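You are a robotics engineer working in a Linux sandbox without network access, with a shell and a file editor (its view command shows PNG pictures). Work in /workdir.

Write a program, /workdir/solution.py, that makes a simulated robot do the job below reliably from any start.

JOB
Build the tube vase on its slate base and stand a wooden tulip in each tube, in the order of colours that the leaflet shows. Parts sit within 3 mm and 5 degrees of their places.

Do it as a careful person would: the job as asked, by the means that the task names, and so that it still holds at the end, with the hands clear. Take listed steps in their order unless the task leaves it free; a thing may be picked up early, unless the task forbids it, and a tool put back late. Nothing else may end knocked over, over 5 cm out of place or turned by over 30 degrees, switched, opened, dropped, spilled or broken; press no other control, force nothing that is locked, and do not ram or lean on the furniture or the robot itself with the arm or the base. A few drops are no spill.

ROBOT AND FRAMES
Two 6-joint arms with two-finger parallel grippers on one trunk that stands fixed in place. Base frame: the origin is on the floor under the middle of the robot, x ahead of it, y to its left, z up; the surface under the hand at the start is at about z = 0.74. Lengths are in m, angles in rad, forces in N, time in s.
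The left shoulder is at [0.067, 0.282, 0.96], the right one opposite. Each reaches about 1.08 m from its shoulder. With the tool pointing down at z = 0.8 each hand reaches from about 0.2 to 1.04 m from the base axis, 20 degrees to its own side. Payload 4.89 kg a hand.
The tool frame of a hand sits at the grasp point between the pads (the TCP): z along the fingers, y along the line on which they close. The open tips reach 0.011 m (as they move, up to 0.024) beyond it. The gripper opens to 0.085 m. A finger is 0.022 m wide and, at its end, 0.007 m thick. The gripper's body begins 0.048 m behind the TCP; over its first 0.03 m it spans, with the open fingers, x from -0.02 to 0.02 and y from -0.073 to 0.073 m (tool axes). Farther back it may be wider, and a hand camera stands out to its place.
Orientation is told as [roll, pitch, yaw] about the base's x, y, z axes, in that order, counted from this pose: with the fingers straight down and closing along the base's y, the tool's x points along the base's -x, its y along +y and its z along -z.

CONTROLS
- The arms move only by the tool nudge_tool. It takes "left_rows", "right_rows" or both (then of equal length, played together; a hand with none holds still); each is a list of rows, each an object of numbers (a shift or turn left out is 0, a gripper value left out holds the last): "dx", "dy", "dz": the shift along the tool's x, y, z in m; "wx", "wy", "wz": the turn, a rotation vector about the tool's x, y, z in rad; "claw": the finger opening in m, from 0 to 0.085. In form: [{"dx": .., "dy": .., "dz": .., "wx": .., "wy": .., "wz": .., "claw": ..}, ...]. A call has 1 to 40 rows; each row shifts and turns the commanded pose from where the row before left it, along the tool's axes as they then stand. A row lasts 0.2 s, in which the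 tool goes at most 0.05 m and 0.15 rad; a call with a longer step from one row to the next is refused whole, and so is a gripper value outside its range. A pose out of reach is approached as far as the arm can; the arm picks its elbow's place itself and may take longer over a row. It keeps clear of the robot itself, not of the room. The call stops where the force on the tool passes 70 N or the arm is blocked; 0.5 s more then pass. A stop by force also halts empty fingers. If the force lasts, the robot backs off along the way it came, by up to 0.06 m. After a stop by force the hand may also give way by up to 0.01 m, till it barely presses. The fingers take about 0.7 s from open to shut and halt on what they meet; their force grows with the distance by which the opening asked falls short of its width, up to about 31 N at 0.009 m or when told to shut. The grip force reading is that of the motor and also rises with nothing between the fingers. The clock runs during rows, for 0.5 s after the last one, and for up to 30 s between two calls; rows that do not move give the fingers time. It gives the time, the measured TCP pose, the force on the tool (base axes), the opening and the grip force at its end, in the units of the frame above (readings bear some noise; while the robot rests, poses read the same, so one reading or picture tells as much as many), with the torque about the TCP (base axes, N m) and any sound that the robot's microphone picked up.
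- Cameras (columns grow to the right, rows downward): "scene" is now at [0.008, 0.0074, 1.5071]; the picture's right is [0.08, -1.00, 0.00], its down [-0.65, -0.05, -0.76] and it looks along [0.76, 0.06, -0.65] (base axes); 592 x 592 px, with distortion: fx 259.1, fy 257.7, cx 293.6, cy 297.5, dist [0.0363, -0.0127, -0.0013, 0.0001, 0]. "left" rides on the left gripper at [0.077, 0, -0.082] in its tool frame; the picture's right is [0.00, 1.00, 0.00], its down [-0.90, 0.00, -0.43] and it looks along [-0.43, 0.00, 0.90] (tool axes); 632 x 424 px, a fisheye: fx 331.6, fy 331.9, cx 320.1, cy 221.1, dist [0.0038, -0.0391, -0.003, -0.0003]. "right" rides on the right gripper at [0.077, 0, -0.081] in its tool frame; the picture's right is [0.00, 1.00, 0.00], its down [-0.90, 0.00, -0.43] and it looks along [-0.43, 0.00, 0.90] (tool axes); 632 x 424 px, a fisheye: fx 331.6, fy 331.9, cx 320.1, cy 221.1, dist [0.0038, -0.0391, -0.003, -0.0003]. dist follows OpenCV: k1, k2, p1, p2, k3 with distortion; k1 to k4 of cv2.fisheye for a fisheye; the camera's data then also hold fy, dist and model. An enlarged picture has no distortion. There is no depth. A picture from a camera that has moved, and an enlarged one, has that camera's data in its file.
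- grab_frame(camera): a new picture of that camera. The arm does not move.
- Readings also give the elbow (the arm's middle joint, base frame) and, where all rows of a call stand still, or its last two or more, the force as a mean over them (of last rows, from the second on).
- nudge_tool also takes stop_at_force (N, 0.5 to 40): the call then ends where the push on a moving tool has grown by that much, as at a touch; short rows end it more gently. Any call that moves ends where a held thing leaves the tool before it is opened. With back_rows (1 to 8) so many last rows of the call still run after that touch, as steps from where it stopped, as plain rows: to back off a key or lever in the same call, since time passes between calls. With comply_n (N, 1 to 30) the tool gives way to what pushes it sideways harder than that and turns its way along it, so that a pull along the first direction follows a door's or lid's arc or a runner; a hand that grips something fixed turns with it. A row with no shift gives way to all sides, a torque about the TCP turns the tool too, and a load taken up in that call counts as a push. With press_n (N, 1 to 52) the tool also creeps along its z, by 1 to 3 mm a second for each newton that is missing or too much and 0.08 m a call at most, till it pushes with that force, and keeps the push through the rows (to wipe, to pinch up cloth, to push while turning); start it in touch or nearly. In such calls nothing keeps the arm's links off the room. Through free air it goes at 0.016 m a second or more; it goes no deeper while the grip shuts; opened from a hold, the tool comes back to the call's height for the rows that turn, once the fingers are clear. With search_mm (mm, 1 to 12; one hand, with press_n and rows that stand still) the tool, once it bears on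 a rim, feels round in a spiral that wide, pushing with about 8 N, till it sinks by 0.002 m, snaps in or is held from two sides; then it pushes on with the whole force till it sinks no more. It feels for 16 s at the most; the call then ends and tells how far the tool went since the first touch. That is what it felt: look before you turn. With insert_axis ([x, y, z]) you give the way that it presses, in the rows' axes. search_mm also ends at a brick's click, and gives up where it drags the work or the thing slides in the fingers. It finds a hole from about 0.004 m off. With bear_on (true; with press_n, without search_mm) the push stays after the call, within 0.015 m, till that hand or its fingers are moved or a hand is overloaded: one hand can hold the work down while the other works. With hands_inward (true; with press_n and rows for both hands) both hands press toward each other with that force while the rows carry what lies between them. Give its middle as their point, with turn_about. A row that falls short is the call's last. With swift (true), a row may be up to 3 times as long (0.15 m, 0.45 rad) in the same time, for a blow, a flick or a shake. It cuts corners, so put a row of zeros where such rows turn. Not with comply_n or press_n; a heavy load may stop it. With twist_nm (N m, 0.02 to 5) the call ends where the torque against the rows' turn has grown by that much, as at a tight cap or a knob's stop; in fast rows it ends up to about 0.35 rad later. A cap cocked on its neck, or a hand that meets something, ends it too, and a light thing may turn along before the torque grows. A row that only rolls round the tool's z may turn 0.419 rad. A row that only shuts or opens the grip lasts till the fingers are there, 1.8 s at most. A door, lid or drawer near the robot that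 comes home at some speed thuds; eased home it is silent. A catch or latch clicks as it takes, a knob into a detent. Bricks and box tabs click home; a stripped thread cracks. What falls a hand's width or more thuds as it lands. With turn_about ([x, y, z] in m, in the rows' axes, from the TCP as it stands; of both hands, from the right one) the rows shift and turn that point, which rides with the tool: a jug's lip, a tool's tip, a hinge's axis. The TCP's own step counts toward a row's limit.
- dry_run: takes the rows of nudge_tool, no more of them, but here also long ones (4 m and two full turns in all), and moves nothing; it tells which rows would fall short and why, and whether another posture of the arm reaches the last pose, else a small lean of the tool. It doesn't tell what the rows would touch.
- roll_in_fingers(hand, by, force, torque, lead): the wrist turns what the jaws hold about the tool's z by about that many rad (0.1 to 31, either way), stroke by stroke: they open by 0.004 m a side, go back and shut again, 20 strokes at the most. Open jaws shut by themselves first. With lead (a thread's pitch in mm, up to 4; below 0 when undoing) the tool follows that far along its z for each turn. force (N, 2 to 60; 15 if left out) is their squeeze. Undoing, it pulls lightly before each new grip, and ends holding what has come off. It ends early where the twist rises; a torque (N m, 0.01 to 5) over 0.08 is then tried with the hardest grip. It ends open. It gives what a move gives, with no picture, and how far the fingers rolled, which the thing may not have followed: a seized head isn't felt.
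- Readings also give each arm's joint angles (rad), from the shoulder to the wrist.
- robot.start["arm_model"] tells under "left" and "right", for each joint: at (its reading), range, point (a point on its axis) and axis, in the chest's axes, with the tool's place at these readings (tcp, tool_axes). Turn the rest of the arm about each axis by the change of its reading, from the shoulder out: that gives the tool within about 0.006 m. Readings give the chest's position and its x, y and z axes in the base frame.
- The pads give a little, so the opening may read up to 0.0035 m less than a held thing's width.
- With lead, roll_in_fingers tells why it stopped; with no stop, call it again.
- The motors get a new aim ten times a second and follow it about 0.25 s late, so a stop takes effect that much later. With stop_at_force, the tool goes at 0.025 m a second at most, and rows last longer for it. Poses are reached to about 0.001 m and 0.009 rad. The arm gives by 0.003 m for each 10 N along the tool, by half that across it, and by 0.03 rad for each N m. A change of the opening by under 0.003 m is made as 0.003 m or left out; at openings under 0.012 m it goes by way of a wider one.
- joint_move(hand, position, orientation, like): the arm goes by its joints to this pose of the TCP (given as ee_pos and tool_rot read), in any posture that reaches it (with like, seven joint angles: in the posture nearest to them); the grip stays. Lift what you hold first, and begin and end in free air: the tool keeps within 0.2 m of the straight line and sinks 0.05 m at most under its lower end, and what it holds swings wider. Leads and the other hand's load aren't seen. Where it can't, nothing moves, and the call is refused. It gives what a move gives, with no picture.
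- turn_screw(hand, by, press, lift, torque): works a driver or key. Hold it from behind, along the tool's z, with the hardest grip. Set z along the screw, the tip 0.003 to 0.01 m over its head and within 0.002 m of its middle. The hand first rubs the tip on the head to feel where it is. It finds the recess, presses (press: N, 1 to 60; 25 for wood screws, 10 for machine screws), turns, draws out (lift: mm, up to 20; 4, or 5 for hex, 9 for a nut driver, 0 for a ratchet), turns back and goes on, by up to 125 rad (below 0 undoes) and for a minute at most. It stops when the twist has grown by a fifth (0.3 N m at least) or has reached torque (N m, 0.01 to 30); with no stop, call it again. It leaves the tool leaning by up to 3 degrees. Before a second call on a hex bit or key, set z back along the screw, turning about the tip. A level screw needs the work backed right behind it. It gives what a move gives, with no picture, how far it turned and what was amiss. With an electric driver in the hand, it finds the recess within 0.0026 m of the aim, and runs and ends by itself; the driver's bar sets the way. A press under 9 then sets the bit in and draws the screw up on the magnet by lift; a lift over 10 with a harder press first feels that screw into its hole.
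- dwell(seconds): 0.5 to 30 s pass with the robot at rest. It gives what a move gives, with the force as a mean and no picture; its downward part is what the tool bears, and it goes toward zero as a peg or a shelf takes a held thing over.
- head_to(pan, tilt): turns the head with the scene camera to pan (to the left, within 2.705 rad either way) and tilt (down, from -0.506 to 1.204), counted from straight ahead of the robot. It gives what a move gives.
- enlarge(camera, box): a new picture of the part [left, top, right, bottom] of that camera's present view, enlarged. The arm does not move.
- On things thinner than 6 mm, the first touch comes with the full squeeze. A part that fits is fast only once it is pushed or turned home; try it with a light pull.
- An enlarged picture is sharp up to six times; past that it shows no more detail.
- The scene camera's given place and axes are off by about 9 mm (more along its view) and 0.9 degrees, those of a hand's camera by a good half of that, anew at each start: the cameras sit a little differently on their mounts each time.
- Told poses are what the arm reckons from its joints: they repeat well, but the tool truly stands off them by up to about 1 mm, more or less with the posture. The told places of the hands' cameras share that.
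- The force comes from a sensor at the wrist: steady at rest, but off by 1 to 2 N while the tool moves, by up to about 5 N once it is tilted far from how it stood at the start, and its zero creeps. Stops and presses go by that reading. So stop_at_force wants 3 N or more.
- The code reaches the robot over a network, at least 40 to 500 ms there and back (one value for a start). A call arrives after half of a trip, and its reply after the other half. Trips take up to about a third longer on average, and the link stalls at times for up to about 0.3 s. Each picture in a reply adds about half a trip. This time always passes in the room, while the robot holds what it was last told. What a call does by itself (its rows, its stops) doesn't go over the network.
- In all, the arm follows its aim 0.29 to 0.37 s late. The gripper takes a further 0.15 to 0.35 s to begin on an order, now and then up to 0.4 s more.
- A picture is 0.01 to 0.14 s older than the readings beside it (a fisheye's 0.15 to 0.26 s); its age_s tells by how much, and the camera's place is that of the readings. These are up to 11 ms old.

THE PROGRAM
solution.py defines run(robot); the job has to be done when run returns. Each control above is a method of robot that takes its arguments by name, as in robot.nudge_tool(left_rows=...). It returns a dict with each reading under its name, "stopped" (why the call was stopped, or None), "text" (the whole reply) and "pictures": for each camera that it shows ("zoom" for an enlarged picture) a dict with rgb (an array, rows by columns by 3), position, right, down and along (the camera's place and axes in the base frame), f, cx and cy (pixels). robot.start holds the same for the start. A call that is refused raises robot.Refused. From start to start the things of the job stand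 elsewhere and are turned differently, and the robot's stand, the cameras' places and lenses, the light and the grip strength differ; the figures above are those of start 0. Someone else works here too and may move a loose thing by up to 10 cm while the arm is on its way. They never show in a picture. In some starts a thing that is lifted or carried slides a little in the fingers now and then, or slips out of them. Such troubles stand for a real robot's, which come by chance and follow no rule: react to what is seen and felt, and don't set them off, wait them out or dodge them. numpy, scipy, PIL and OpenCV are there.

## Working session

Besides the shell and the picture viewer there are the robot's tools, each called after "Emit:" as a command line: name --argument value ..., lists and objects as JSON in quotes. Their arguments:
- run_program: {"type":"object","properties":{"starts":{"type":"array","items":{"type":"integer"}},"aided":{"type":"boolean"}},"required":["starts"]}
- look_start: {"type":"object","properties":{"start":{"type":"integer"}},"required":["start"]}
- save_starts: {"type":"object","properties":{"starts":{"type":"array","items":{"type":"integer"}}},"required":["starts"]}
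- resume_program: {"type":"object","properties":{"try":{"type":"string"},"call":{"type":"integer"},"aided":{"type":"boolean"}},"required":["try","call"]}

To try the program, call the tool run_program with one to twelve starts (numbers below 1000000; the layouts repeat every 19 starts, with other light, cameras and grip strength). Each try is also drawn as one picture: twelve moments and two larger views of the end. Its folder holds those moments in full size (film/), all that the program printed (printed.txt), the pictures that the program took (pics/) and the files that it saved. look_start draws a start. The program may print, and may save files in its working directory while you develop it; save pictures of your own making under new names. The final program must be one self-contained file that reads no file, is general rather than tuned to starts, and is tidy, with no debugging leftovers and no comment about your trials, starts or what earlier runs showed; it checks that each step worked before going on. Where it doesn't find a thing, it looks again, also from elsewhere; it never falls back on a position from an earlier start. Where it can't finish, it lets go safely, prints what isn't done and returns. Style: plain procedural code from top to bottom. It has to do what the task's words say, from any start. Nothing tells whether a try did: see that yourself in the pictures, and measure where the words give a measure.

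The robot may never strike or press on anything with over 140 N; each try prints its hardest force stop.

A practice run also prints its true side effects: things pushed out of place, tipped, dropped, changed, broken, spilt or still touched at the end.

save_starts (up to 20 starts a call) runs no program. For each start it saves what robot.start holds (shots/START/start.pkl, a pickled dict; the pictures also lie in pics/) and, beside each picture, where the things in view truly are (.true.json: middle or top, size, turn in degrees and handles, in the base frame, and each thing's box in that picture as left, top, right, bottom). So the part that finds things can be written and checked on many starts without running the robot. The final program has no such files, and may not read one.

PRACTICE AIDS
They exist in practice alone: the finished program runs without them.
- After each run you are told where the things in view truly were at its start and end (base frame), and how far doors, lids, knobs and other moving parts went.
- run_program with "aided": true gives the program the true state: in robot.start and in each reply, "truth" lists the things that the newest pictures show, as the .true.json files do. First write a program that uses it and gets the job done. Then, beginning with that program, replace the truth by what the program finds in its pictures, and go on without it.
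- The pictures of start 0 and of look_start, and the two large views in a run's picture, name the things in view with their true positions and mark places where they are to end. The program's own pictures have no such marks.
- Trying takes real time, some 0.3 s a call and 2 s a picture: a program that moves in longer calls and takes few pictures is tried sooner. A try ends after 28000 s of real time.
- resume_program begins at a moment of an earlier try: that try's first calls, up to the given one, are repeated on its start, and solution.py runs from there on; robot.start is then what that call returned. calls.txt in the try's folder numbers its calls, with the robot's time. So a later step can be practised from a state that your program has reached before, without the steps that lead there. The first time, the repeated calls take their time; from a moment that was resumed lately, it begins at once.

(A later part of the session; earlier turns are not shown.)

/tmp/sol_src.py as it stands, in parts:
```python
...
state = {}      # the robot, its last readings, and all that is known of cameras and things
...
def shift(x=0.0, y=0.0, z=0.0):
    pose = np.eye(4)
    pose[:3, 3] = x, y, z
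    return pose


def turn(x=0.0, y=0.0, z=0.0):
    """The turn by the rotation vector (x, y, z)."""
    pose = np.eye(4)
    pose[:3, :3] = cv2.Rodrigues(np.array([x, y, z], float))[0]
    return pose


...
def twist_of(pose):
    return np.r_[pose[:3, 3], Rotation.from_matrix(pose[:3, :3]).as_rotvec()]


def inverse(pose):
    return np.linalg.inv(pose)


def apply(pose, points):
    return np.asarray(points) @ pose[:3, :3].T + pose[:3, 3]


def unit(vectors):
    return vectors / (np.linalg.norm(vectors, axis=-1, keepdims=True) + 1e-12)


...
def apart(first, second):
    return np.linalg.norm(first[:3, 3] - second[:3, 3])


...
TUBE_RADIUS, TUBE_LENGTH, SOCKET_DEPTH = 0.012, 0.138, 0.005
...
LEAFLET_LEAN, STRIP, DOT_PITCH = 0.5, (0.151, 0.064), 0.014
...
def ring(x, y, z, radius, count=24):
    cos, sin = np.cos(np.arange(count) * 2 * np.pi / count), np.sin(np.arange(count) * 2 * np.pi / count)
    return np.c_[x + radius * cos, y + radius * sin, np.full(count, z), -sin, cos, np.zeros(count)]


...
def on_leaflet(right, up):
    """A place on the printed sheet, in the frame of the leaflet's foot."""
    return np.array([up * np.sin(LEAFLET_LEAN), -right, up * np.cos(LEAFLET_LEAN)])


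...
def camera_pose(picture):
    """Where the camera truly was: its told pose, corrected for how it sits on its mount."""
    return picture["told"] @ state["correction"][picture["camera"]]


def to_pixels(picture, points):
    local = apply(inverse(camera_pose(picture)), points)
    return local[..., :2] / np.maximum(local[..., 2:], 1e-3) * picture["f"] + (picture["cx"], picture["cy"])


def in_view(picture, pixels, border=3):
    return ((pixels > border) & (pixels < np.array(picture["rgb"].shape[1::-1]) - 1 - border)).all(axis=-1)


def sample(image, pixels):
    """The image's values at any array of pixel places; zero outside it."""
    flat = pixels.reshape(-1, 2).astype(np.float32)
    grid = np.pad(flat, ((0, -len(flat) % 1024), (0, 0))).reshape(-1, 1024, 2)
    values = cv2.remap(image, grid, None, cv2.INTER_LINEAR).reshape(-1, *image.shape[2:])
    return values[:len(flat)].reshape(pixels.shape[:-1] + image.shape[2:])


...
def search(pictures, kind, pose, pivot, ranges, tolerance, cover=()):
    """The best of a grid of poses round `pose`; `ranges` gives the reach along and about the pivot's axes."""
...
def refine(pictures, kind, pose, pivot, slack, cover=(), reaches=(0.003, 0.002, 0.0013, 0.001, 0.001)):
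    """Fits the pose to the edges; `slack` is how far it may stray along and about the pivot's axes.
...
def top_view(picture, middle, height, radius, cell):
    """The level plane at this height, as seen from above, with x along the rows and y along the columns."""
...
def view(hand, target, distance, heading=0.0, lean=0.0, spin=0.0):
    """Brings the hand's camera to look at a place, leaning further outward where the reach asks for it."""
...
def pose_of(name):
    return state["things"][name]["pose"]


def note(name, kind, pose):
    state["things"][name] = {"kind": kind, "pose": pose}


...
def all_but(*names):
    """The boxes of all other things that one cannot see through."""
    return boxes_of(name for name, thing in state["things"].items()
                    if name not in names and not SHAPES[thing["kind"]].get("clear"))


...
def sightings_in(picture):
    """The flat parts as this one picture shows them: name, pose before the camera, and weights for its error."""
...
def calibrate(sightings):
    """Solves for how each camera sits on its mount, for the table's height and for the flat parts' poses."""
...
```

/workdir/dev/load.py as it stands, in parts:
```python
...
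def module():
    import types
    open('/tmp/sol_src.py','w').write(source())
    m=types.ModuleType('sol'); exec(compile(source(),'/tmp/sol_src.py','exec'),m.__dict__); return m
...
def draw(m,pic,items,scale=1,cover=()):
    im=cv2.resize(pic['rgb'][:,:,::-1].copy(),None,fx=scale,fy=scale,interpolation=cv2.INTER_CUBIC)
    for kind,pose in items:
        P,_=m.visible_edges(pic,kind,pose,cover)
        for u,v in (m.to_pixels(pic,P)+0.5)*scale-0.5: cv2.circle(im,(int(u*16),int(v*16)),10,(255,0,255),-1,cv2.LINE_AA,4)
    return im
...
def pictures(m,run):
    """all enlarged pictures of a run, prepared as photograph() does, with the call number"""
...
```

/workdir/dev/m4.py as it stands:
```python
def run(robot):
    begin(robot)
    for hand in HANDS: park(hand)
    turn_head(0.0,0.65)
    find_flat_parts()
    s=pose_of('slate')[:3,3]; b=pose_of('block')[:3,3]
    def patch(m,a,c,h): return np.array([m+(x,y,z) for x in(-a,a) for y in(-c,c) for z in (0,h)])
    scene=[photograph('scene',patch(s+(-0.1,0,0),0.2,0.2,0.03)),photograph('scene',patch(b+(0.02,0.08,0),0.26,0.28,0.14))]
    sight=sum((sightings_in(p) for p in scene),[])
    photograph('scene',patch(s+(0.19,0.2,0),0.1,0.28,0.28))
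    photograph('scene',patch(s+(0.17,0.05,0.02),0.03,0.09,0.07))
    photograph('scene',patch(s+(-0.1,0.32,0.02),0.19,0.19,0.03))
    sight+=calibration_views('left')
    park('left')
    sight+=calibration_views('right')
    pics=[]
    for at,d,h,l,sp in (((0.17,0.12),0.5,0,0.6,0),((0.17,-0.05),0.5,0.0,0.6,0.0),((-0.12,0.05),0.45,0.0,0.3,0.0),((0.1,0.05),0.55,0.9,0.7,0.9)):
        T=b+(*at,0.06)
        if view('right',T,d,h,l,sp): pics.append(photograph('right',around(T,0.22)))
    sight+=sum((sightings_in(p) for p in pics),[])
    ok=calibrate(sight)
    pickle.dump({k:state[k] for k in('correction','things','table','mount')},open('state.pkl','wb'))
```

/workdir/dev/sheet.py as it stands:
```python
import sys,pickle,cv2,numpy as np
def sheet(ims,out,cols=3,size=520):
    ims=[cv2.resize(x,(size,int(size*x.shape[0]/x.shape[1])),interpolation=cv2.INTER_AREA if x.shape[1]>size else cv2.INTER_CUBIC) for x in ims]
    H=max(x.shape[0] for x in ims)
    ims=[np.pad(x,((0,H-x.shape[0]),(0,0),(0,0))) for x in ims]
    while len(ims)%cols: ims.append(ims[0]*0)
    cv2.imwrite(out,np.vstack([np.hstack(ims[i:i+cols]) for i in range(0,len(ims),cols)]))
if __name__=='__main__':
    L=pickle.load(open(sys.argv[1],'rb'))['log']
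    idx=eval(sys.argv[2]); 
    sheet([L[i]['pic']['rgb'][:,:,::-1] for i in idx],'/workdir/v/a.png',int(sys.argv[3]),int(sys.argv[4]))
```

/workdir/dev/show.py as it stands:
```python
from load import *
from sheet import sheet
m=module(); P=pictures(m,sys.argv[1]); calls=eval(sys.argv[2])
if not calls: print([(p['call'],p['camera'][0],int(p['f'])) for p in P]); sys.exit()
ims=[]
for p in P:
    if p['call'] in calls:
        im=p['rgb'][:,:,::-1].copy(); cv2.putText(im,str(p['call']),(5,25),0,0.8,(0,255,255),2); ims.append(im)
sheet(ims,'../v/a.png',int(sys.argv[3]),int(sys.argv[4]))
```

Emit:
run_program --starts '[21,24,28,30,32,36]' --aided true

```text
start 21: the program ran to its end; ended at 101 s after 43 calls; force stops 0; side effects: none; picture: runs/006_start21/film.png
truly, at the start (base frame, m): slate base middle [0.773, 0.011, 0.752], turned -92.0 degrees; oak upright middle [0.723, -0.248, 0.822], turned -87.0 degrees; oak upright middle [0.726, -0.328, 0.822], turned -87.0 degrees; wide rail middle [0.567, -0.069, 0.746], turned -80.0 degrees; narrow rail middle [0.668, -0.002, 0.746], turned -89.0 degrees; glass tube middle [0.653, -0.309, 0.809], turned -15.0 degrees; wooden tulip middle [0.723, 0.316, 0.77], turned -89.0 degrees; glass tube middle [0.925, -0.05, 0.809], turned 76.0 degrees; wooden tulip middle [0.725, 0.216, 0.77], turned -89.0 degrees; glass tube middle [0.835, -0.194, 0.809], turned -58.0 degrees; wooden tulip middle [0.722, 0.416, 0.77], turned -89.0 degrees; glass tube middle [0.582, -0.278, 0.809], turned 120.0 degrees; wooden tulip middle [0.724, 0.266, 0.77], turned -89.0 degrees; glass tube middle [0.879, -0.247, 0.809], turned -127.0 degrees; wooden tulip middle [0.723, 0.366, 0.77], turned -89.0 degrees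; tulip rest middle [0.721, 0.317, 0.756], turned -89.0 degrees
truly, at the end (base frame, m): slate base middle [0.773, 0.011, 0.752], turned -92.0 degrees; oak upright middle [0.723, -0.248, 0.822], turned -87.0 degrees; oak upright middle [0.726, -0.328, 0.822], turned -87.0 degrees; wide rail middle [0.567, -0.069, 0.746], turned -80.0 degrees; narrow rail middle [0.668, -0.002, 0.746], turned -89.0 degrees; glass tube middle [0.653, -0.309, 0.809], turned -15.0 degrees; wooden tulip middle [0.723, 0.316, 0.77], turned -89.0 degrees; glass tube middle [0.925, -0.05, 0.809], turned 76.0 degrees; wooden tulip middle [0.725, 0.216, 0.77], turned -89.0 degrees; glass tube middle [0.835, -0.194, 0.809], turned -58.0 degrees; wooden tulip middle [0.722, 0.416, 0.77], turned -89.0 degrees; glass tube middle [0.582, -0.278, 0.809], turned 120.0 degrees; wooden tulip middle [0.724, 0.266, 0.77], turned -89.0 degrees; glass tube middle [0.879, -0.247, 0.809], turned -127.0 degrees; wooden tulip middle [0.723, 0.366, 0.77], turned -89.0 degrees; dipping dish middle [0.676, -0.516, 0.756], turned 180.0 degrees
cpu 11.5

start 24: the program ran to its end; ended at 92 s after 43 calls; force stops 0; side effects: none; picture: runs/006_start24/film.png
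truly, at the start (base frame, m): slate base middle [0.793, -0.002, 0.752], turned -80.0 degrees; oak upright middle [0.733, -0.255, 0.822], turned -90.0 degrees; oak upright middle [0.733, -0.335, 0.822], turned -90.0 degrees; wide rail middle [0.594, -0.252, 0.746], turned 94.0 degrees; narrow rail middle [0.68, -0.01, 0.746], turned -91.0 degrees; glass tube middle [0.788, -0.456, 0.809], turned 48.0 degrees; wooden tulip middle [0.732, 0.308, 0.77], turned -91.0 degrees; glass tube middle [0.664, -0.407, 0.809], turned -105.0 degrees; wooden tulip middle [0.73, 0.208, 0.77], turned -91.0 degrees; glass tube middle [0.677, -0.303, 0.809], turned -87.0 degrees; wooden tulip middle [0.734, 0.408, 0.77], turned -91.0 degrees; glass tube middle [0.937, -0.354, 0.809], turned 26.0 degrees; wooden tulip middle [0.731, 0.258, 0.77], turned -91.0 degrees; glass tube middle [0.964, -0.294, 0.809], turned 97.0 degrees; wooden tulip middle [0.733, 0.358, 0.77], turned -91.0 degrees; tube block middle [0.765, -0.315, 0.756], turned -90.0 degrees
truly, at the end (base frame, m): slate base middle [0.793, -0.002, 0.752], turned -80.0 degrees; oak upright middle [0.733, -0.255, 0.822], turned -90.0 degrees; oak upright middle [0.733, -0.335, 0.822], turned -90.0 degrees; wide rail middle [0.594, -0.252, 0.746], turned 94.0 degrees; narrow rail middle [0.68, -0.01, 0.746], turned -91.0 degrees; glass tube middle [0.788, -0.456, 0.809], turned 48.0 degrees; wooden tulip middle [0.732, 0.308, 0.77], turned -91.0 degrees; glass tube middle [0.664, -0.407, 0.809], turned -105.0 degrees; wooden tulip middle [0.73, 0.208, 0.77], turned -91.0 degrees; glass tube middle [0.677, -0.303, 0.809], turned -87.0 degrees; wooden tulip middle [0.734, 0.408, 0.77], turned -91.0 degrees; glass tube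 middle [0.937, -0.354, 0.809], turned 26.0 degrees; wooden tulip middle [0.731, 0.258, 0.77], turned -91.0 degrees; glass tube middle [0.964, -0.294, 0.809], turned 97.0 degrees; wooden tulip middle [0.733, 0.358, 0.77], turned -91.0 degrees; dipping dish middle [0.676, -0.516, 0.756], turned 180.0 degrees
cpu 10.9

start 28: the program ran to its end; ended at 97 s after 43 calls; force stops 0; side effects: none; picture: runs/006_start28/film.png
truly, at the start (base frame, m): slate base middle [0.832, 0.08, 0.752], turned -93.0 degrees; oak upright middle [0.756, -0.184, 0.822], turned -89.0 degrees; oak upright middle [0.758, -0.264, 0.822], turned -89.0 degrees; wide rail middle [0.658, 0.061, 0.746], turned -90.0 degrees; narrow rail middle [0.732, 0.091, 0.746], turned -90.0 degrees; glass tube middle [0.587, 0.055, 0.809], turned 139.0 degrees; wooden tulip middle [0.808, 0.413, 0.77], turned -88.0 degrees; glass tube middle [0.921, 0.031, 0.809], turned -6.0 degrees; wooden tulip middle [0.812, 0.314, 0.77], turned -88.0 degrees; glass tube middle [0.632, -0.212, 0.809], turned -112.0 degrees; wooden tulip middle [0.804, 0.513, 0.77], turned -88.0 degrees; glass tube middle [0.952, -0.098, 0.809], turned -120.0 degrees; wooden tulip middle [0.81, 0.364, 0.77], turned -88.0 degrees; glass tube middle [1.012, -0.107, 0.809], turned -52.0 degrees; wooden tulip middle [0.806, 0.463, 0.77], turned -88.0 degrees; tube block middle [0.79, -0.243, 0.756], turned -89.0 degrees
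truly, at the end (base frame, m): slate base middle [0.832, 0.08, 0.752], turned -93.0 degrees; oak upright middle [0.756, -0.184, 0.822], turned -89.0 degrees; oak upright middle [0.758, -0.264, 0.822], turned -89.0 degrees; wide rail middle [0.658, 0.061, 0.746], turned -90.0 degrees; narrow rail middle [0.732, 0.091, 0.746], turned -90.0 degrees; glass tube middle [0.587, 0.055, 0.809], turned 139.0 degrees; wooden tulip middle [0.808, 0.413, 0.77], turned -88.0 degrees; glass tube middle [0.921, 0.031, 0.809], turned -6.0 degrees; wooden tulip middle [0.812, 0.314, 0.77], turned -88.0 degrees; glass tube middle [0.632, -0.212, 0.809], turned -112.0 degrees; wooden tulip middle [0.804, 0.513, 0.77], turned -88.0 degrees; glass tube middle [0.952, -0.098, 0.809], turned -120.0 degrees; wooden tulip middle [0.81, 0.364, 0.77], turned -88.0 degrees; glass tube middle [1.012, -0.107, 0.809], turned -52.0 degrees; wooden tulip middle [0.806, 0.463, 0.77], turned -88.0 degrees; dipping dish middle [0.726, -0.416, 0.756], turned 180.0 degrees
cpu 10.2

start 30: the program ran to its end; ended at 89 s after 43 calls; force stops 0; side effects: none; picture: runs/006_start30/film.png
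truly, at the start (base frame, m): slate base middle [0.819, 0.003, 0.752], turned 88.0 degrees; oak upright middle [0.733, -0.255, 0.822], turned -90.0 degrees; oak upright middle [0.733, -0.335, 0.822], turned -90.0 degrees; wide rail middle [0.61, -0.053, 0.746], turned 89.0 degrees; narrow rail middle [0.69, 0.016, 0.746], turned -91.0 degrees; glass tube middle [0.63, -0.33, 0.809], turned 70.0 degrees; wooden tulip middle [0.745, 0.32, 0.77], turned -87.0 degrees; glass tube middle [0.969, -0.173, 0.809], turned 55.0 degrees; wooden tulip middle [0.749, 0.22, 0.77], turned -87.0 degrees; glass tube middle [0.809, -0.181, 0.809], turned -118.0 degrees; wooden tulip middle [0.74, 0.42, 0.77], turned -87.0 degrees; glass tube middle [0.619, -0.271, 0.809], turned -85.0 degrees; wooden tulip middle [0.747, 0.27, 0.77], turned -87.0 degrees; glass tube middle [0.901, -0.152, 0.809], turned 65.0 degrees; wooden tulip middle [0.742, 0.37, 0.77], turned -87.0 degrees; tube block middle [0.765, -0.315, 0.756], turned -90.0 degrees
truly, at the end (base frame, m): slate base middle [0.819, 0.003, 0.752], turned 88.0 degrees; oak upright middle [0.733, -0.255, 0.822], turned -90.0 degrees; oak upright middle [0.733, -0.335, 0.822], turned -90.0 degrees; wide rail middle [0.61, -0.053, 0.746], turned 89.0 degrees; narrow rail middle [0.69, 0.016, 0.746], turned -91.0 degrees; glass tube middle [0.63, -0.33, 0.809], turned 70.0 degrees; wooden tulip middle [0.745, 0.32, 0.77], turned -87.0 degrees; glass tube middle [0.969, -0.173, 0.809], turned 55.0 degrees; wooden tulip middle [0.749, 0.22, 0.77], turned -87.0 degrees; glass tube middle [0.809, -0.181, 0.809], turned -118.0 degrees; wooden tulip middle [0.74, 0.42, 0.77], turned -87.0 degrees; glass tube middle [0.619, -0.271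, 0.809], turned -85.0 degrees; wooden tulip middle [0.747, 0.27, 0.77], turned -87.0 degrees; glass tube middle [0.901, -0.152, 0.809], turned 65.0 degrees; wooden tulip middle [0.742, 0.37, 0.77], turned -87.0 degrees; dipping dish middle [0.676, -0.516, 0.756], turned 180.0 degrees
cpu 11.9

start 32: the program ran to its end; ended at 89 s after 43 calls; force stops 0; side effects: none; picture: runs/006_start32/film.png
truly, at the start (base frame, m): slate base middle [0.853, 0.097, 0.752], turned -89.0 degrees; oak upright middle [0.777, -0.163, 0.822], turned -90.0 degrees; oak upright middle [0.777, -0.243, 0.822], turned -90.0 degrees; wide rail middle [0.63, 0.1, 0.746], turned -85.0 degrees; narrow rail middle [0.736, 0.088, 0.746], turned -83.0 degrees; glass tube middle [0.693, -0.17, 0.809], turned 49.0 degrees; wooden tulip middle [0.781, 0.409, 0.77], turned -90.0 degrees; glass tube middle [0.613, -0.175, 0.809], turned -158.0 degrees; wooden tulip middle [0.781, 0.309, 0.77], turned -90.0 degrees; glass tube middle [0.703, -0.286, 0.809], turned -176.0 degrees; wooden tulip middle [0.782, 0.509, 0.77], turned -90.0 degrees; glass tube middle [0.986, -0.028, 0.809], turned 171.0 degrees; wooden tulip middle [0.781, 0.359, 0.77], turned -90.0 degrees; glass tube middle [0.916, -0.232, 0.809], turned -156.0 degrees; wooden tulip middle [0.782, 0.459, 0.77], turned -90.0 degrees; tulip rest middle [0.779, 0.41, 0.756], turned -90.0 degrees
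truly, at the end (base frame, m): slate base middle [0.853, 0.097, 0.752], turned -89.0 degrees; oak upright middle [0.777, -0.163, 0.822], turned -90.0 degrees; oak upright middle [0.777, -0.243, 0.822], turned -90.0 degrees; wide rail middle [0.63, 0.1, 0.746], turned -85.0 degrees; narrow rail middle [0.736, 0.088, 0.746], turned -83.0 degrees; glass tube middle [0.693, -0.17, 0.809], turned 49.0 degrees; wooden tulip middle [0.781, 0.409, 0.77], turned -90.0 degrees; glass tube middle [0.613, -0.175, 0.809], turned -158.0 degrees; wooden tulip middle [0.781, 0.309, 0.77], turned -90.0 degrees; glass tube middle [0.703, -0.286, 0.809], turned -176.0 degrees; wooden tulip middle [0.782, 0.509, 0.77], turned -90.0 degrees; glass tube middle [0.986, -0.028, 0.809], turned 171.0 degrees; wooden tulip middle [0.781, 0.359, 0.77], turned -90.0 degrees; glass tube middle [0.916, -0.232, 0.809], turned -156.0 degrees; wooden tulip middle [0.782, 0.459, 0.77], turned -90.0 degrees; dipping dish middle [0.726, -0.416, 0.756], turned 180.0 degrees
cpu 12.2

start 36: the program ran to its end; ended at 91 s after 43 calls; force stops 0; side effects: none; picture: runs/006_start36/film.png
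truly, at the start (base frame, m): slate base middle [0.774, 0.098, 0.752], turned -92.0 degrees; oak upright middle [0.733, -0.155, 0.822], turned -90.0 degrees; oak upright middle [0.733, -0.235, 0.822], turned -90.0 degrees; wide rail middle [0.56, 0.07, 0.746], turned -88.0 degrees; narrow rail middle [0.656, 0.097, 0.746], turned -91.0 degrees; glass tube middle [0.645, -0.163, 0.809], turned 159.0 degrees; wooden tulip middle [0.689, 0.419, 0.77], turned -87.0 degrees; glass tube middle [0.918, -0.272, 0.809], turned 4.0 degrees; wooden tulip middle [0.695, 0.32, 0.77], turned -87.0 degrees; glass tube middle [1.005, -0.08, 0.809], turned 133.0 degrees; wooden tulip middle [0.684, 0.519, 0.77], turned -87.0 degrees; glass tube middle [0.656, -0.113, 0.809], turned -57.0 degrees; wooden tulip middle [0.692, 0.369, 0.77], turned -87.0 degrees; glass tube middle [0.627, -0.226, 0.809], turned -151.0 degrees; wooden tulip middle [0.687, 0.469, 0.77], turned -87.0 degrees; tube block middle [0.765, -0.215, 0.756], turned -90.0 degrees
truly, at the end (base frame, m): slate base middle [0.774, 0.098, 0.752], turned -92.0 degrees; oak upright middle [0.733, -0.155, 0.822], turned -90.0 degrees; oak upright middle [0.733, -0.235, 0.822], turned -90.0 degrees; wide rail middle [0.56, 0.07, 0.746], turned -88.0 degrees; narrow rail middle [0.656, 0.097, 0.746], turned -91.0 degrees; glass tube middle [0.645, -0.163, 0.809], turned 159.0 degrees; wooden tulip middle [0.689, 0.419, 0.77], turned -87.0 degrees; glass tube middle [0.918, -0.272, 0.809], turned 4.0 degrees; wooden tulip middle [0.695, 0.32, 0.77], turned -87.0 degrees; glass tube middle [1.005, -0.08, 0.809], turned 133.0 degrees; wooden tulip middle [0.684, 0.519, 0.77], turned -87.0 degrees; glass tube middle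 [0.656, -0.113, 0.809], turned -57.0 degrees; wooden tulip middle [0.692, 0.369, 0.77], turned -87.0 degrees; glass tube middle [0.627, -0.226, 0.809], turned -151.0 degrees; wooden tulip middle [0.687, 0.469, 0.77], turned -87.0 degrees; dipping dish middle [0.676, -0.416, 0.756], turned 180.0 degrees
cpu 11.4
```

```bash
ls /workdir/runs
```

```text
002_start0
003_start0
004_start0
004_start7
005_start0
006_start21
006_start24
006_start28
006_start30
006_start32
006_start36
```

```bash
cd /workdir/dev; python show.py 006_start24 "[]"; python show.py 006_start24 "[7,8,10,37,39,41]" 3 520
```

```text
[(5, 's', 698), (6, 's', 1234), (7, 's', 852), (8, 's', 1055), (9, 's', 3709), (10, 's', 1207), (12, 'l', 200), (14, 'l', 374), (16, 'l', 456), (18, 'l', 184), (20, 'l', 430), (22, 'l', 355), (25, 'r', 200), (27, 'r', 353), (29, 'r', 349), (31, 'r', 183), (33, 'r', 355), (35, 'r', 374), (37, 'r', 578), (39, 'r', 578), (41, 'r', 518), (43, 'r', 790)]
```

View /workdir/v/a.png

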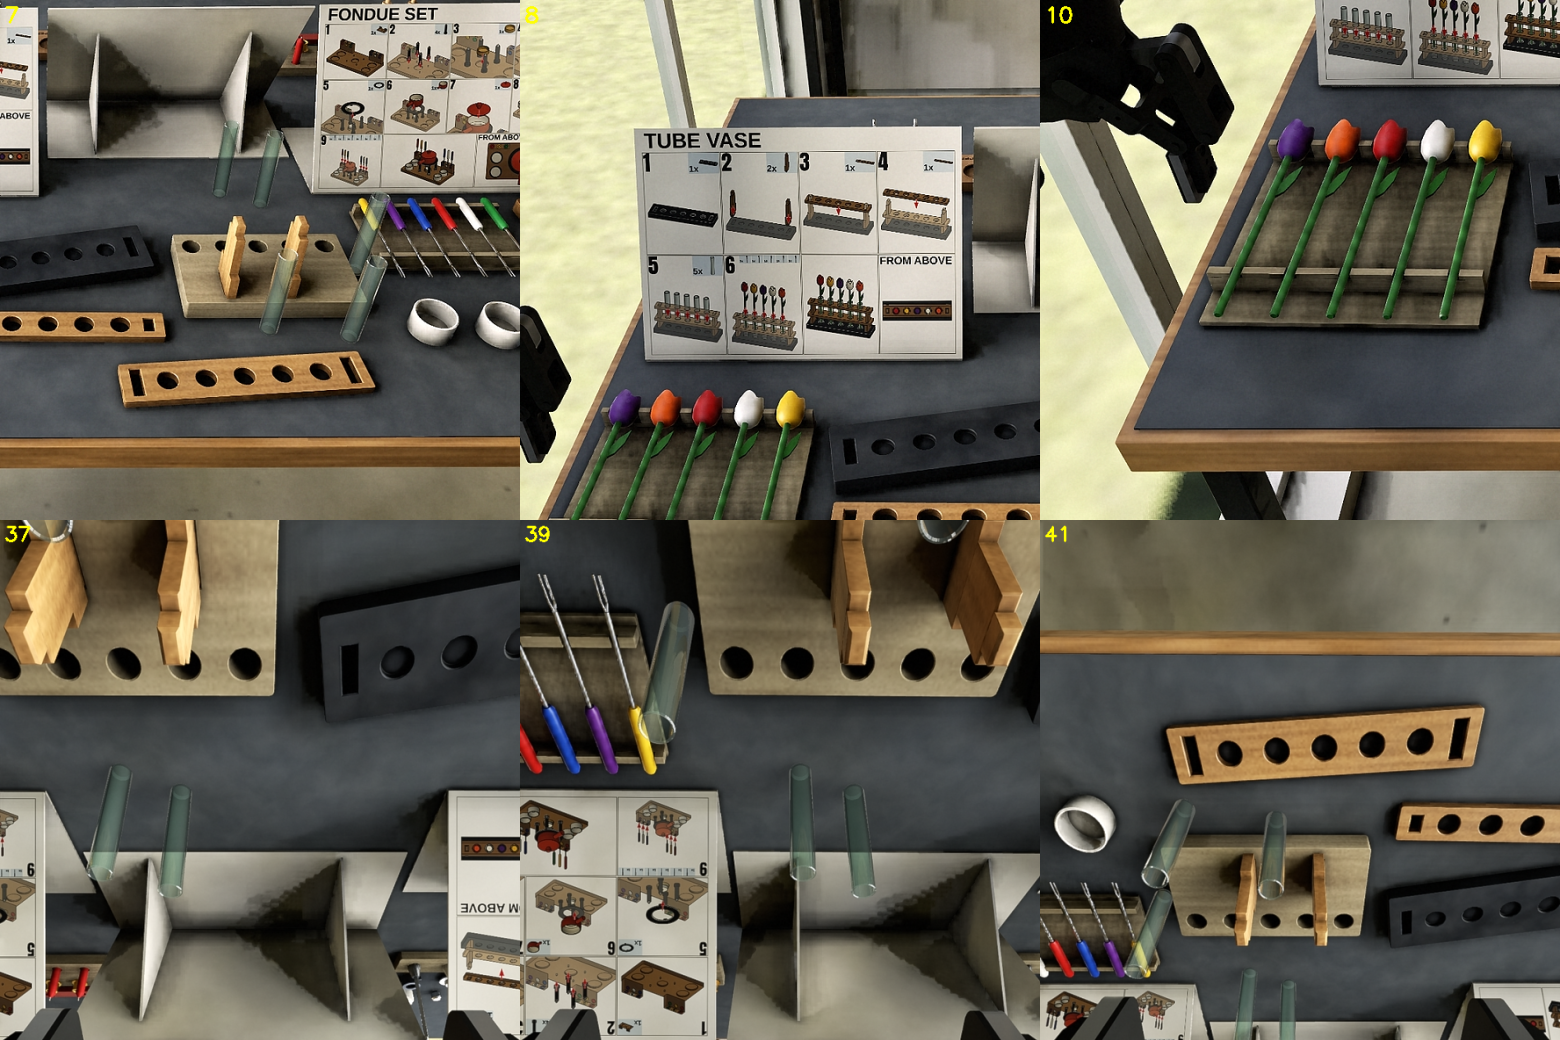

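```bash
cd /workdir; cat > src/55_finders.py <<'EOF'
# ---------------------------------------------------------------------------------------------
# Finding the tubes, the uprights, the tulips and the order of the colours
# ---------------------------------------------------------------------------------------------

STANDING = np.array([0.01, 0.01, 0.0004, 0.002, 0.002, 0.1])
LYING = np.array([0.01, 0.01, 0.001, 0.002, 0.004, 0.1])


def patch(middle, depth, width, height):
    """The corners of a box that stands on `middle` and reaches this far ahead, aside and up."""
    return np.array([np.add(middle, (x, y, z)) for x in (-depth, depth) for y in (-width, width) for z in (0, height)])


def glassiness(picture, feet):
    """For tubes standing at these feet: how much greener they are than their ground, and how much is in view."""
    tint = np.log((picture["image"][..., 1] + 12) / (picture["image"][..., 0] + 12))
    away = unit((feet - camera_pose(picture)[:3, 3]) * (1, 1, 0))[:, None]
    aside = away[..., [1, 0, 2]] * (1, -1, 0)
    axis = feet[:, None] + np.linspace(0.008, TUBE_LENGTH - 0.008, 12)[:, None] * (0, 0, 1)
    values = [sample(tint, to_pixels(picture, axis + offset * aside)) for offset in (-0.018, -0.006, 0.006, 0.018)]
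    contrast = np.minimum(values[1] - values[0], values[2] - values[3]) + 0.5 * (values[1] + values[2] - values[0] - values[3])
    seen = in_view(picture, to_pixels(picture, axis), 20)
    return (np.clip(contrast / 0.2, -0.5, 1) * (np.abs(contrast) < 1) * seen).mean(axis=1), seen.mean(axis=1)


def find_tubes(pictures, middle, radius, count):
    """Up to `count` poses of tubes that stand on the table round a place, the clearest first."""
    offsets = np.arange(-radius, radius, 0.004)
    feet = np.array([(middle[0] + x, middle[1] + y, state["table"]) for x in offsets for y in offsets])
    scores, shares = np.sum([glassiness(picture, feet) for picture in pictures], axis=0)
    scores /= shares + 0.6
    found, cover = [], all_but()
    while len(found) < count + 3 and scores.max() > 0.17:
        foot, score = feet[scores.argmax()], scores.max()
        pose = search(pictures, "tube", shift(*foot), shift(*foot), (0.016, 0.016, 0, 0, 0, 0), 0.001, cover)
        pose, share, _ = refine(pictures, "tube", pose, pose, STANDING * (1, 1, 1, 1, 1, 0), cover)
        scores[np.linalg.norm(feet - foot, axis=1) < 0.028] = 0
        if share > 0.25 and all(apart(pose, other) > 0.024 for other, _ in found):
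            found.append((shift(*pose[:2, 3], state["table"]), score + share))
        print('   tube', pose[:2,3].round(4), round(score,2), round(share,2))
    return [pose for pose, merit in sorted(found, key=lambda item: -item[1])[:count] if merit > 0.6]


def find_upright(pictures, name, guess, reach):
    """The pose of a standing upright near the guess, or None."""
    cover = all_but(name)
    pose = search(pictures, "upright", guess, guess, (reach, reach, 0, 0, 0, 0.1), 0.001, cover)
    pose, share, _ = refine(pictures, "upright", pose, pose, np.array([0.01, 0.01, 0.001, 0.01, 0.005, 0.05]), cover)
    print('   upright', pose[:3,3].round(4), (twist_of(pose)[3:]*57.3).round(2), round(share,2))
    return pose if share > 0.35 else None


def colour_at(picture, points):
    return np.median(sample(picture["image"], to_pixels(picture, points)).reshape(-1, 3), axis=0)


def hue_of(colour):
    """A colour as its shares of red, green and blue, whatever the light's strength."""
    return (colour + 8) / (colour + 8).sum()


def lying(foot, heading):
    """The pose of a tulip that lies level with its x upward."""
    return shift(*foot) @ turn(z=heading) @ turn(y=np.pi / 2) @ turn(z=np.pi)


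def greenness(image):
    red, green, blue = np.moveaxis(image + 8, -1, 0)
    return np.clip(np.log(green / np.maximum(red, blue)) / 0.3, 0, 1)


def find_tulips(picture, middle, radius, height):
    """The poses and the colours of the tulips that lie at this height round a place."""
    cell = 0.002
    image, inside, points = top_view(picture, middle, height, radius, cell)
    green = greenness(image).astype(np.float32) * inside
    centre, tracks = (len(green) - 1) / 2, []
    for heading in np.radians(np.arange(-90, 90, 1.5)):
        to_image = cv2.getRotationMatrix2D((centre, centre), np.degrees(heading), 1)
        turned = cv2.warpAffine(green, to_image, green.shape, flags=cv2.INTER_LINEAR | cv2.WARP_INVERSE_MAP)
        ridge = cv2.blur(turned, (3, 80))
        ridge -= np.maximum(np.roll(ridge, 5, axis=1), np.roll(ridge, -5, axis=1))
        tracks.append(cv2.warpAffine(ridge, to_image, green.shape))
    headings, scores = np.radians(np.argmax(tracks, axis=0) * 1.5 - 90), np.max(tracks, axis=0)
    found = []
    while scores.max() > 0.45:
        at = np.unravel_index(scores.argmax(), scores.shape)
        way = np.array([np.cos(headings[at]), np.sin(headings[at]), 0])
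        aside = np.cross((0, 0, 1), way)
        scores[(np.abs((points - points[at]) @ aside) < 0.02) & (np.abs((points - points[at]) @ way) < 0.2)] = 0
        along = np.arange(-0.2, 0.2, 0.001)
        profile = greenness(sample(picture["image"], to_pixels(picture, points[at] + along[:, None] * way)))
        stem_middle = points[at] + along[np.convolve(profile, np.ones(200), "same").argmax()] * way
        rim = ring(0, 0, 0, 0.007, 12)[:, :3]
        ends = [colour_at(picture, stem_middle + sign * 0.125 * way + rim) for sign in (1, -1)]
        sign = 1 if ends[0].max() > ends[1].max() else -1
        pose = lying(stem_middle - sign * 0.1 * way, headings[at] + (0 if sign > 0 else np.pi))
        pivot = shift(*stem_middle) @ turn(z=headings[at])
        pose, share, _ = refine([picture], "tulip", pose, pivot, LYING * (0.1, 1, 0.1, 1, 0.1, 1), reaches=(0.002, 0.0013, 0.001))
        print('   tulip', apply(pose,(0,0,0.1245)).round(4), round(np.degrees(np.arctan2(pose[1,2],pose[0,2])),2), round(share,2), ends[0].round(),ends[1].round())
        if share > 0.3:
            found.append((pose, ends[0 if sign > 0 else 1]))
    return found


def find_leaflet(picture, middle):
    guess = shift(*middle)
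    pose = search([picture], "leaflet", guess, guess, (0.1, 0.14, 0, 0, 0, 0.14), 0.003)
    pose, share, _ = refine([picture], "leaflet", pose, pose, np.array([0.02, 0.02, 0.002, 0.005, 0.02, 0.1]), reaches=(0.006, 0.003, 0.002, 0.001))
    print('   leaflet', pose[:3,3].round(4), (twist_of(pose)[3:]*57.3).round(2), round(share,2))
    return pose if share > 0.4 else None


def read_strip(picture, leaflet):
    """The colours of the five flowers in the leaflet's view from above, from left to right, against its paper."""
    pose, share, _ = refine([picture], "leaflet", leaflet, leaflet, np.array([0.005, 0.005, 0.005, 0.003, 0.003, 0.003]))
    rim = ring(0, 0, 0, 0.002, 12)[:, :2]
    spots = [[on_leaflet(STRIP[0] + place * DOT_PITCH + a, STRIP[1] + up + b) for a, b in rim]
             for place, up in ((-2, 0), (-1, 0), (0, 0), (1, 0), (2, 0), (0, 0.025))]
    *dots, paper = [colour_at(picture, apply(pose, spot)) for spot in spots]
    print('   strip', round(share,2), np.round(dots).tolist(), paper.round())
    return [dot * 200 / paper for dot in dots] if share > 0.4 else None
EOF
cat > dev/t7.py <<'EOF'
from load import *
import time
m=module()
for run in sys.argv[2:]:
    print('==',run)
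    P=pictures(m,run); S=pickle.load(open(f'/workdir/runs/{run}/state.pkl','rb')); m.state.update(S)
    T={}
    lay=int(run.split('start')[1])%19
    tr=json.load(open(f'/workdir/shots/{lay}/pics/000_scene.true.json'))['things']
    allt=[t for p in P for t in (p['truth'] or [])]
    def near(name,xy):
        c=[t['centre'] for t in allt if t['name']==name]
        c=np.array(c); d=np.linalg.norm(c[:,:2]-xy[:2],axis=1); return ((xy[:2]-c[d.argmin(),:2])*1e3).round(1).tolist()
    sc=[p for p in P if p['camera']=='scene']; rt=P[-4:]
    b=m.pose_of('block'); s=m.pose_of('slate')[:3,3]
    t0=time.time()
    if 'u' in sys.argv[1]:
        for i,(x,y) in enumerate(m.BLOCK_SLOTS):
            u=m.find_upright([sc[2]]+rt,f'u{i}',b@m.shift(x,y,m.BLOCK_HEIGHT),0.006); m.note(f'u{i}','upright',u); print(near('oak upright',u[:3,3]))
    if 't' in sys.argv[1]:
        tubes=m.find_tubes([sc[1],sc[2]]+rt,b[:3,3]+(0.02,0.1,0),0.36,5); print([near('glass tube',t[:3,3]) for t in tubes],round(time.time()-t0,1))
    if 'f' in sys.argv[1]:
        f=m.find_tulips(sc[5],s+(-0.1,0.32,0),0.25,m.state['table']+0.029); print([near('wooden tulip',m.apply(t,(0,0,0.1245))) for t,c in f],round(time.time()-t0,1))
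    if 'l' in sys.argv[1]:
        L=m.find_leaflet(sc[3],s+(0.13,0.2,0)); d=m.read_strip(sc[4],L); print(round(time.time()-t0,1))
        if 'f' in sys.argv[1]:
            f.sort(key=lambda x:-x[0][1,3])
            C=np.array([[np.sum((m.hue_of(a)-m.hue_of(c))**2) for _,c in f] for a in d]); print(m.linear_sum_assignment(C)[1]); print(np.sqrt(C).round(2).tolist())
EOF
cd dev; python t7.py ut 006_start21 006_start24 006_start28
```

```text
== 006_start21
   upright [ 0.7247 -0.2485  0.7705] [-0.2  -0.22  3.24] 0.65
[1.7, -0.5]
   upright [ 0.7281 -0.3277  0.7711] [-0.11  0.01  3.48] 0.63
[2.1, 0.3]
   tube [ 0.8808 -0.247 ] 0.84 0.48
   tube [ 0.6557 -0.3086] 0.76 0.59
   tube [ 0.9267 -0.0496] 0.75 0.43
   tube [ 0.8371 -0.1939] 0.7 0.45
   tube [ 0.5844 -0.2778] 0.45 0.58
   tube [ 0.8502 -0.539 ] 0.38 0.32
   tube [0.9917 0.0926] 0.36 0.23
   tube [ 0.6341 -0.3005] 0.36 0.35
   tube [0.9913 0.0647] 0.34 0.24
   tube [ 0.8097 -0.5367] 0.34 0.29
   tube [0.4912 0.0886] 0.3 0.33
[[2.7, 0.4], [1.8, -0.0], [1.7, 0.4], [2.1, 0.1], [2.4, 0.2]] 2.3
== 006_start24
   upright [ 0.7337 -0.2559  0.7722] [-0.26  0.08  0.3 ] 0.74
[0.7, -0.9]
   upright [ 0.7335 -0.3357  0.7723] [-0.18  0.08  0.25] 0.76
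[0.5, -0.7]
   tube [ 0.9391 -0.3545] 0.88 0.49
   tube [ 0.9656 -0.2945] 0.88 0.44
   tube [ 0.6784 -0.3038] 0.79 0.66
   tube [ 0.7886 -0.4564] 0.7 0.65
   tube [ 0.6646 -0.4069] 0.66 0.7
   tube [ 0.6528 -0.4001] 0.56 0.57
   tube [ 0.8114 -0.4673] 0.54 0.46
   tube [ 0.8305 -0.4812] 0.46 0.35
   tube [ 0.9895 -0.3033] 0.43 0.33
   tube [ 0.7037 -0.4328] 0.4 0.51
[[1.4, -0.8], [2.1, -0.5], [0.6, 0.1], [0.6, -0.4], [1.6, -0.5]] 2.1
== 006_start28
   upright [ 0.7546 -0.1845  0.7719] [-0.06  0.17  1.86] 0.82
[-1.4, -0.5]
   upright [ 0.7564 -0.2645  0.772 ] [-0.    0.16  1.52] 0.83
[-1.6, -0.5]
   tube [ 0.9513 -0.0978] 0.8 0.43
   tube [ 1.0121 -0.1064] 0.79 0.51
   tube [0.9205 0.0313] 0.79 0.53
   tube [0.5861 0.0548] 0.65 0.67
   tube [0.6244 0.0596] 0.61 0.52
   tube [ 0.6306 -0.2119] 0.56 0.64
   tube [0.586  0.0548] 0.5 0.67
   tube [ 0.8585 -0.4439] 0.45 0.36
   tube [ 0.8966 -0.4655] 0.44 0.36
[[-0.9, -0.2], [-0.5, 0.3], [0.1, 0.6], [-0.7, 0.2], [-1.4, 0.1]] 2.0
```

```bash
cd /workdir/dev; cat > t8.py <<'EOF'
from load import *
m=module()
np.set_printoptions(suppress=True,linewidth=200)
for run in sys.argv[1:]:
    P=pictures(m,run); S=pickle.load(open(f'/workdir/runs/{run}/state.pkl','rb')); m.state.update(S)
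    allt={t['name']:t for p in P for t in (p['truth'] or [])}
    def report(tag):
        out=[]
        for n,tn in (('slate','slate base'),('wide rail',)*2,('narrow rail',)*2,('block','tube block')):
            if tn in allt: out.append(((m.pose_of(n)[:2,3]-allt[tn]['centre'][:2])*1e3).round(1).tolist())
        print(' ',tag,round(m.state['table']*1e3,1),out,*[(m.twist_of(m.state['correction'][c])*1e3).round(1) for c in m.HANDS if tag in(c,'all')])
    print(run); report('all')
    sight=[s for p in P if p['f']<1300 for s in m.sightings_in(p)]
    for h in m.HANDS:
        ss=[s for s in sight if s[0]['camera']==h]
        ok=m.calibrate(ss); report(h); m.state.update(pickle.load(open(f'/workdir/runs/{run}/state.pkl','rb')))
EOF
python t8.py 006_start21 006_start24 006_start28 006_start30 006_start32 006_start36
```

```text
006_start21
  all 739.1 [[0.5, 1.3], [0.4, 0.5], [0.5, -0.0], [1.5, 0.0]] [ 2.8 -0.8  0.2 -0.4  2.5  0.9] [-1.3  2.5 -2.6 -4.6  4.  -2.1]
  left 738.6 [[1.1, 0.5], [0.4, 0.8], [0.8, -0.1], [1.1, -0.8]] [ 3.3 -1.3  0.6 -1.3  0.2  3.6]
  right 740.0 [[1.0, 0.2], [0.4, 0.3], [0.7, -0.9], [0.9, -0.8]] [ 0.   4.6 -8.3 -3.2  0.6  0.2]
006_start24
  all 739.5 [[0.6, 0.2], [0.8, -0.3], [0.6, -0.4], [0.7, -1.2]] [-1.5 -5.2  4.8 -4.8 -3.1  0.6] [-0.1  6.6  4.3  1.4  5.5 -4.7]
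  left 739.4 [[0.4, 0.4], [1.0, -0.2], [0.4, -0.2], [0.9, -1.4]] [-1.5 -5.2  4.9 -4.7 -2.6  0.5]
  right 740.3 [[0.8, -0.1], [1.0, -0.4], [0.7, -0.9], [0.5, -1.0]] [ 0.1  6.9  3.7  1.1  4.9 -4.3]
006_start28
  all 739.5 [[-1.1, 0.1], [-1.4, 0.0], [-1.2, 0.6], [-2.0, -0.7]] [ 4.   2.7 -5.7  5.9  3.2 -6. ] [-4.  -0.  -4.2 -1.8  5.1 -8.7]
  left 741.0 [[3.9, 5.9], [-2.1, 2.4], [1.3, 4.8], [7.7, -5.1]] [  5.3   3.   -6.9   5.7  13.7 -19.1]
  right 739.7 [[-1.3, -0.1], [-1.4, -0.4], [-1.3, 0.3], [-1.8, -0.5]] [ -4.2  -0.   -4.3  -2.5   5.8 -10. ]
006_start30
  all 740.0 [[-5.0, -0.7], [2.8, 0.1], [-0.5, 0.5], [-3.4, -1.2]] [ 1.8 -2.8  0.  -4.1 -0.6 -3. ] [-1.7  6.5  5.6 -0.9 -2.7 -4.2]
  left 739.2 [[-5.8, -2.6], [0.3, -1.2], [-1.0, -0.8], [-2.0, -0.8]] [-0.7 -4.2 -5.7 -6.2  6.4  1. ]
  right 738.5 [[-2.0, -0.5], [0.1, 0.1], [-0.1, 1.7], [-4.3, 3.3]] [ -3.3   2.9  -4.  -12.5   0.7   1.7]
006_start32
  all 739.6 [[-2.9, 1.3], [1.1, 0.8], [-0.5, 0.4], [-5.0, 0.5]] [-1.1 -3.7  6.1 -0.4 -2.7  0.4] [-8.8 -3.5  2.4 -2.2 15.8  2.9]
  left 739.6 [[-0.6, -0.1], [0.1, 0.7], [-0.4, 0.6], [-1.9, 0.5]] [-1.2 -3.2  2.7 -2.6 -3.3  2.7]
  right 741.6 [[-3.4, -6.6], [3.0, -3.7], [-0.9, -2.1], [-0.7, 4.0]] [-7.8 -2.  -4.2 -1.4 11.7 -1.1]
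006_start36
  all 740.2 [[1.3, 1.1], [1.4, 0.1], [1.2, 0.4], [1.4, 0.2]] [-6.3 -1.8 -0.9 -9.5 -0.3 -4.4] [-1.4  1.2  1.6 -4.3  9.   7.2]
  left 739.8 [[0.8, 0.9], [1.2, 0.1], [0.8, 0.1], [1.2, 0.2]] [-6.  -2.  -0.5 -9.  -1.3 -4.4]
  right 740.4 [[1.3, 1.3], [1.7, 0.1], [1.6, 0.2], [1.5, 0.4]] [-1.6  1.1  1.5 -5.1  9.1  8.4]
```

```bash
cd /workdir/dev; cat > t9.py <<'EOF'
from load import *
from sheet import sheet
m=module()
np.set_printoptions(suppress=True,linewidth=200)
run=sys.argv[1]
P=pictures(m,run); S=pickle.load(open(f'/workdir/runs/{run}/state.pkl','rb')); m.state.update(S)
ims=[]
for p in P:
    if p['camera']=='scene': continue
    out=[]
    for _,n,seen,w in m.sightings_in(p):
        e=m.twist_of(m.inverse(m.camera_pose(p)@seen)@m.pose_of(n)); out.append(n[0]+str((e*1e3).round(0).astype(int).tolist())+'%.0f'%np.abs(w@e).max())
    print(p['call'],p['camera'][0],int(p['f']),*out)
    if p['camera']==sys.argv[2]: ims.append(draw(m,p,[(n,m.pose_of(n)) for n in m.FLAT]))
sheet(ims[:6],'../v/a.png',3,600)
EOF
python t9.py 006_start30 right
```

```text
12 l 350 w[-2, 0, 8, 25, -29, 2]12 n[-5, 1, 9, 11, 17, 3]15 s[-10, -1, 8, 28, 80, 15]15
14 l 383 w[3, 5, 10, 28, -3, -4]15 n[0, 0, 6, 12, 25, 0]9 s[2, -6, -1, -1, 16, 3]15
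16 l 361 w[6, 14, 13, 17, -94, 2]13 n[1, 5, 3, -4, -3, 3]9 s[0, 8, 5, 19, -47, 13]13 b[0, 4, 4, 1, -27, 3]9
18 l 201 w[1, -8, -1, -8, -41, -6]20 n[1, -3, -1, -26, -4, -33]11 s[-1, -7, 2, 5, -15, 6]13
20 l 499 w[2, 0, 7, 47, 38, -17]7 n[1, 1, 8, 18, 29, -1]11 s[2, 0, 3, 39, -74, 14]12
22 l 399 n[0, -2, 6, 5, 27, 1]11 s[2, -1, 1, 34, -70, 14]12
25 r 350 w[-1, -1, 8, 2, -3, 1]15 n[-4, -1, 9, 0, -8, -1]16 s[-9, -2, 7, 26, 42, 14]13
27 r 398 n[0, -5, 6, -19, 15, 0]12 s[1, -1, -1, 54, -76, 13]12
29 r 346 n[0, -8, 7, 19, 17, 1]16 s[-5, -13, 9, -30, -1, -11]21
31 r 201 w[-6, -1, 4, 9, -18, 5]13 n[-9, 1, 6, -2, -14, -6]15 s[5, -7, -1, -3, -44, -13]17
33 r 465 w[1, 0, 1, 37, 7, -8]5 n[0, -2, 9, -8, 32, -1]15 s[0, 0, 2, 2, -72, 6]12
35 r 382 w[3, 3, 6, 61, 2, -14]10 n[0, 2, 7, -21, 40, 0]14 s[-3, 2, 5, 41, 5, 16]9
37 r 580
39 r 580
41 r 518 b[0, -5, 4, 2, -36, 0]12
43 r 786 s[-12, -15, 20, -11, 20, -6]20
```

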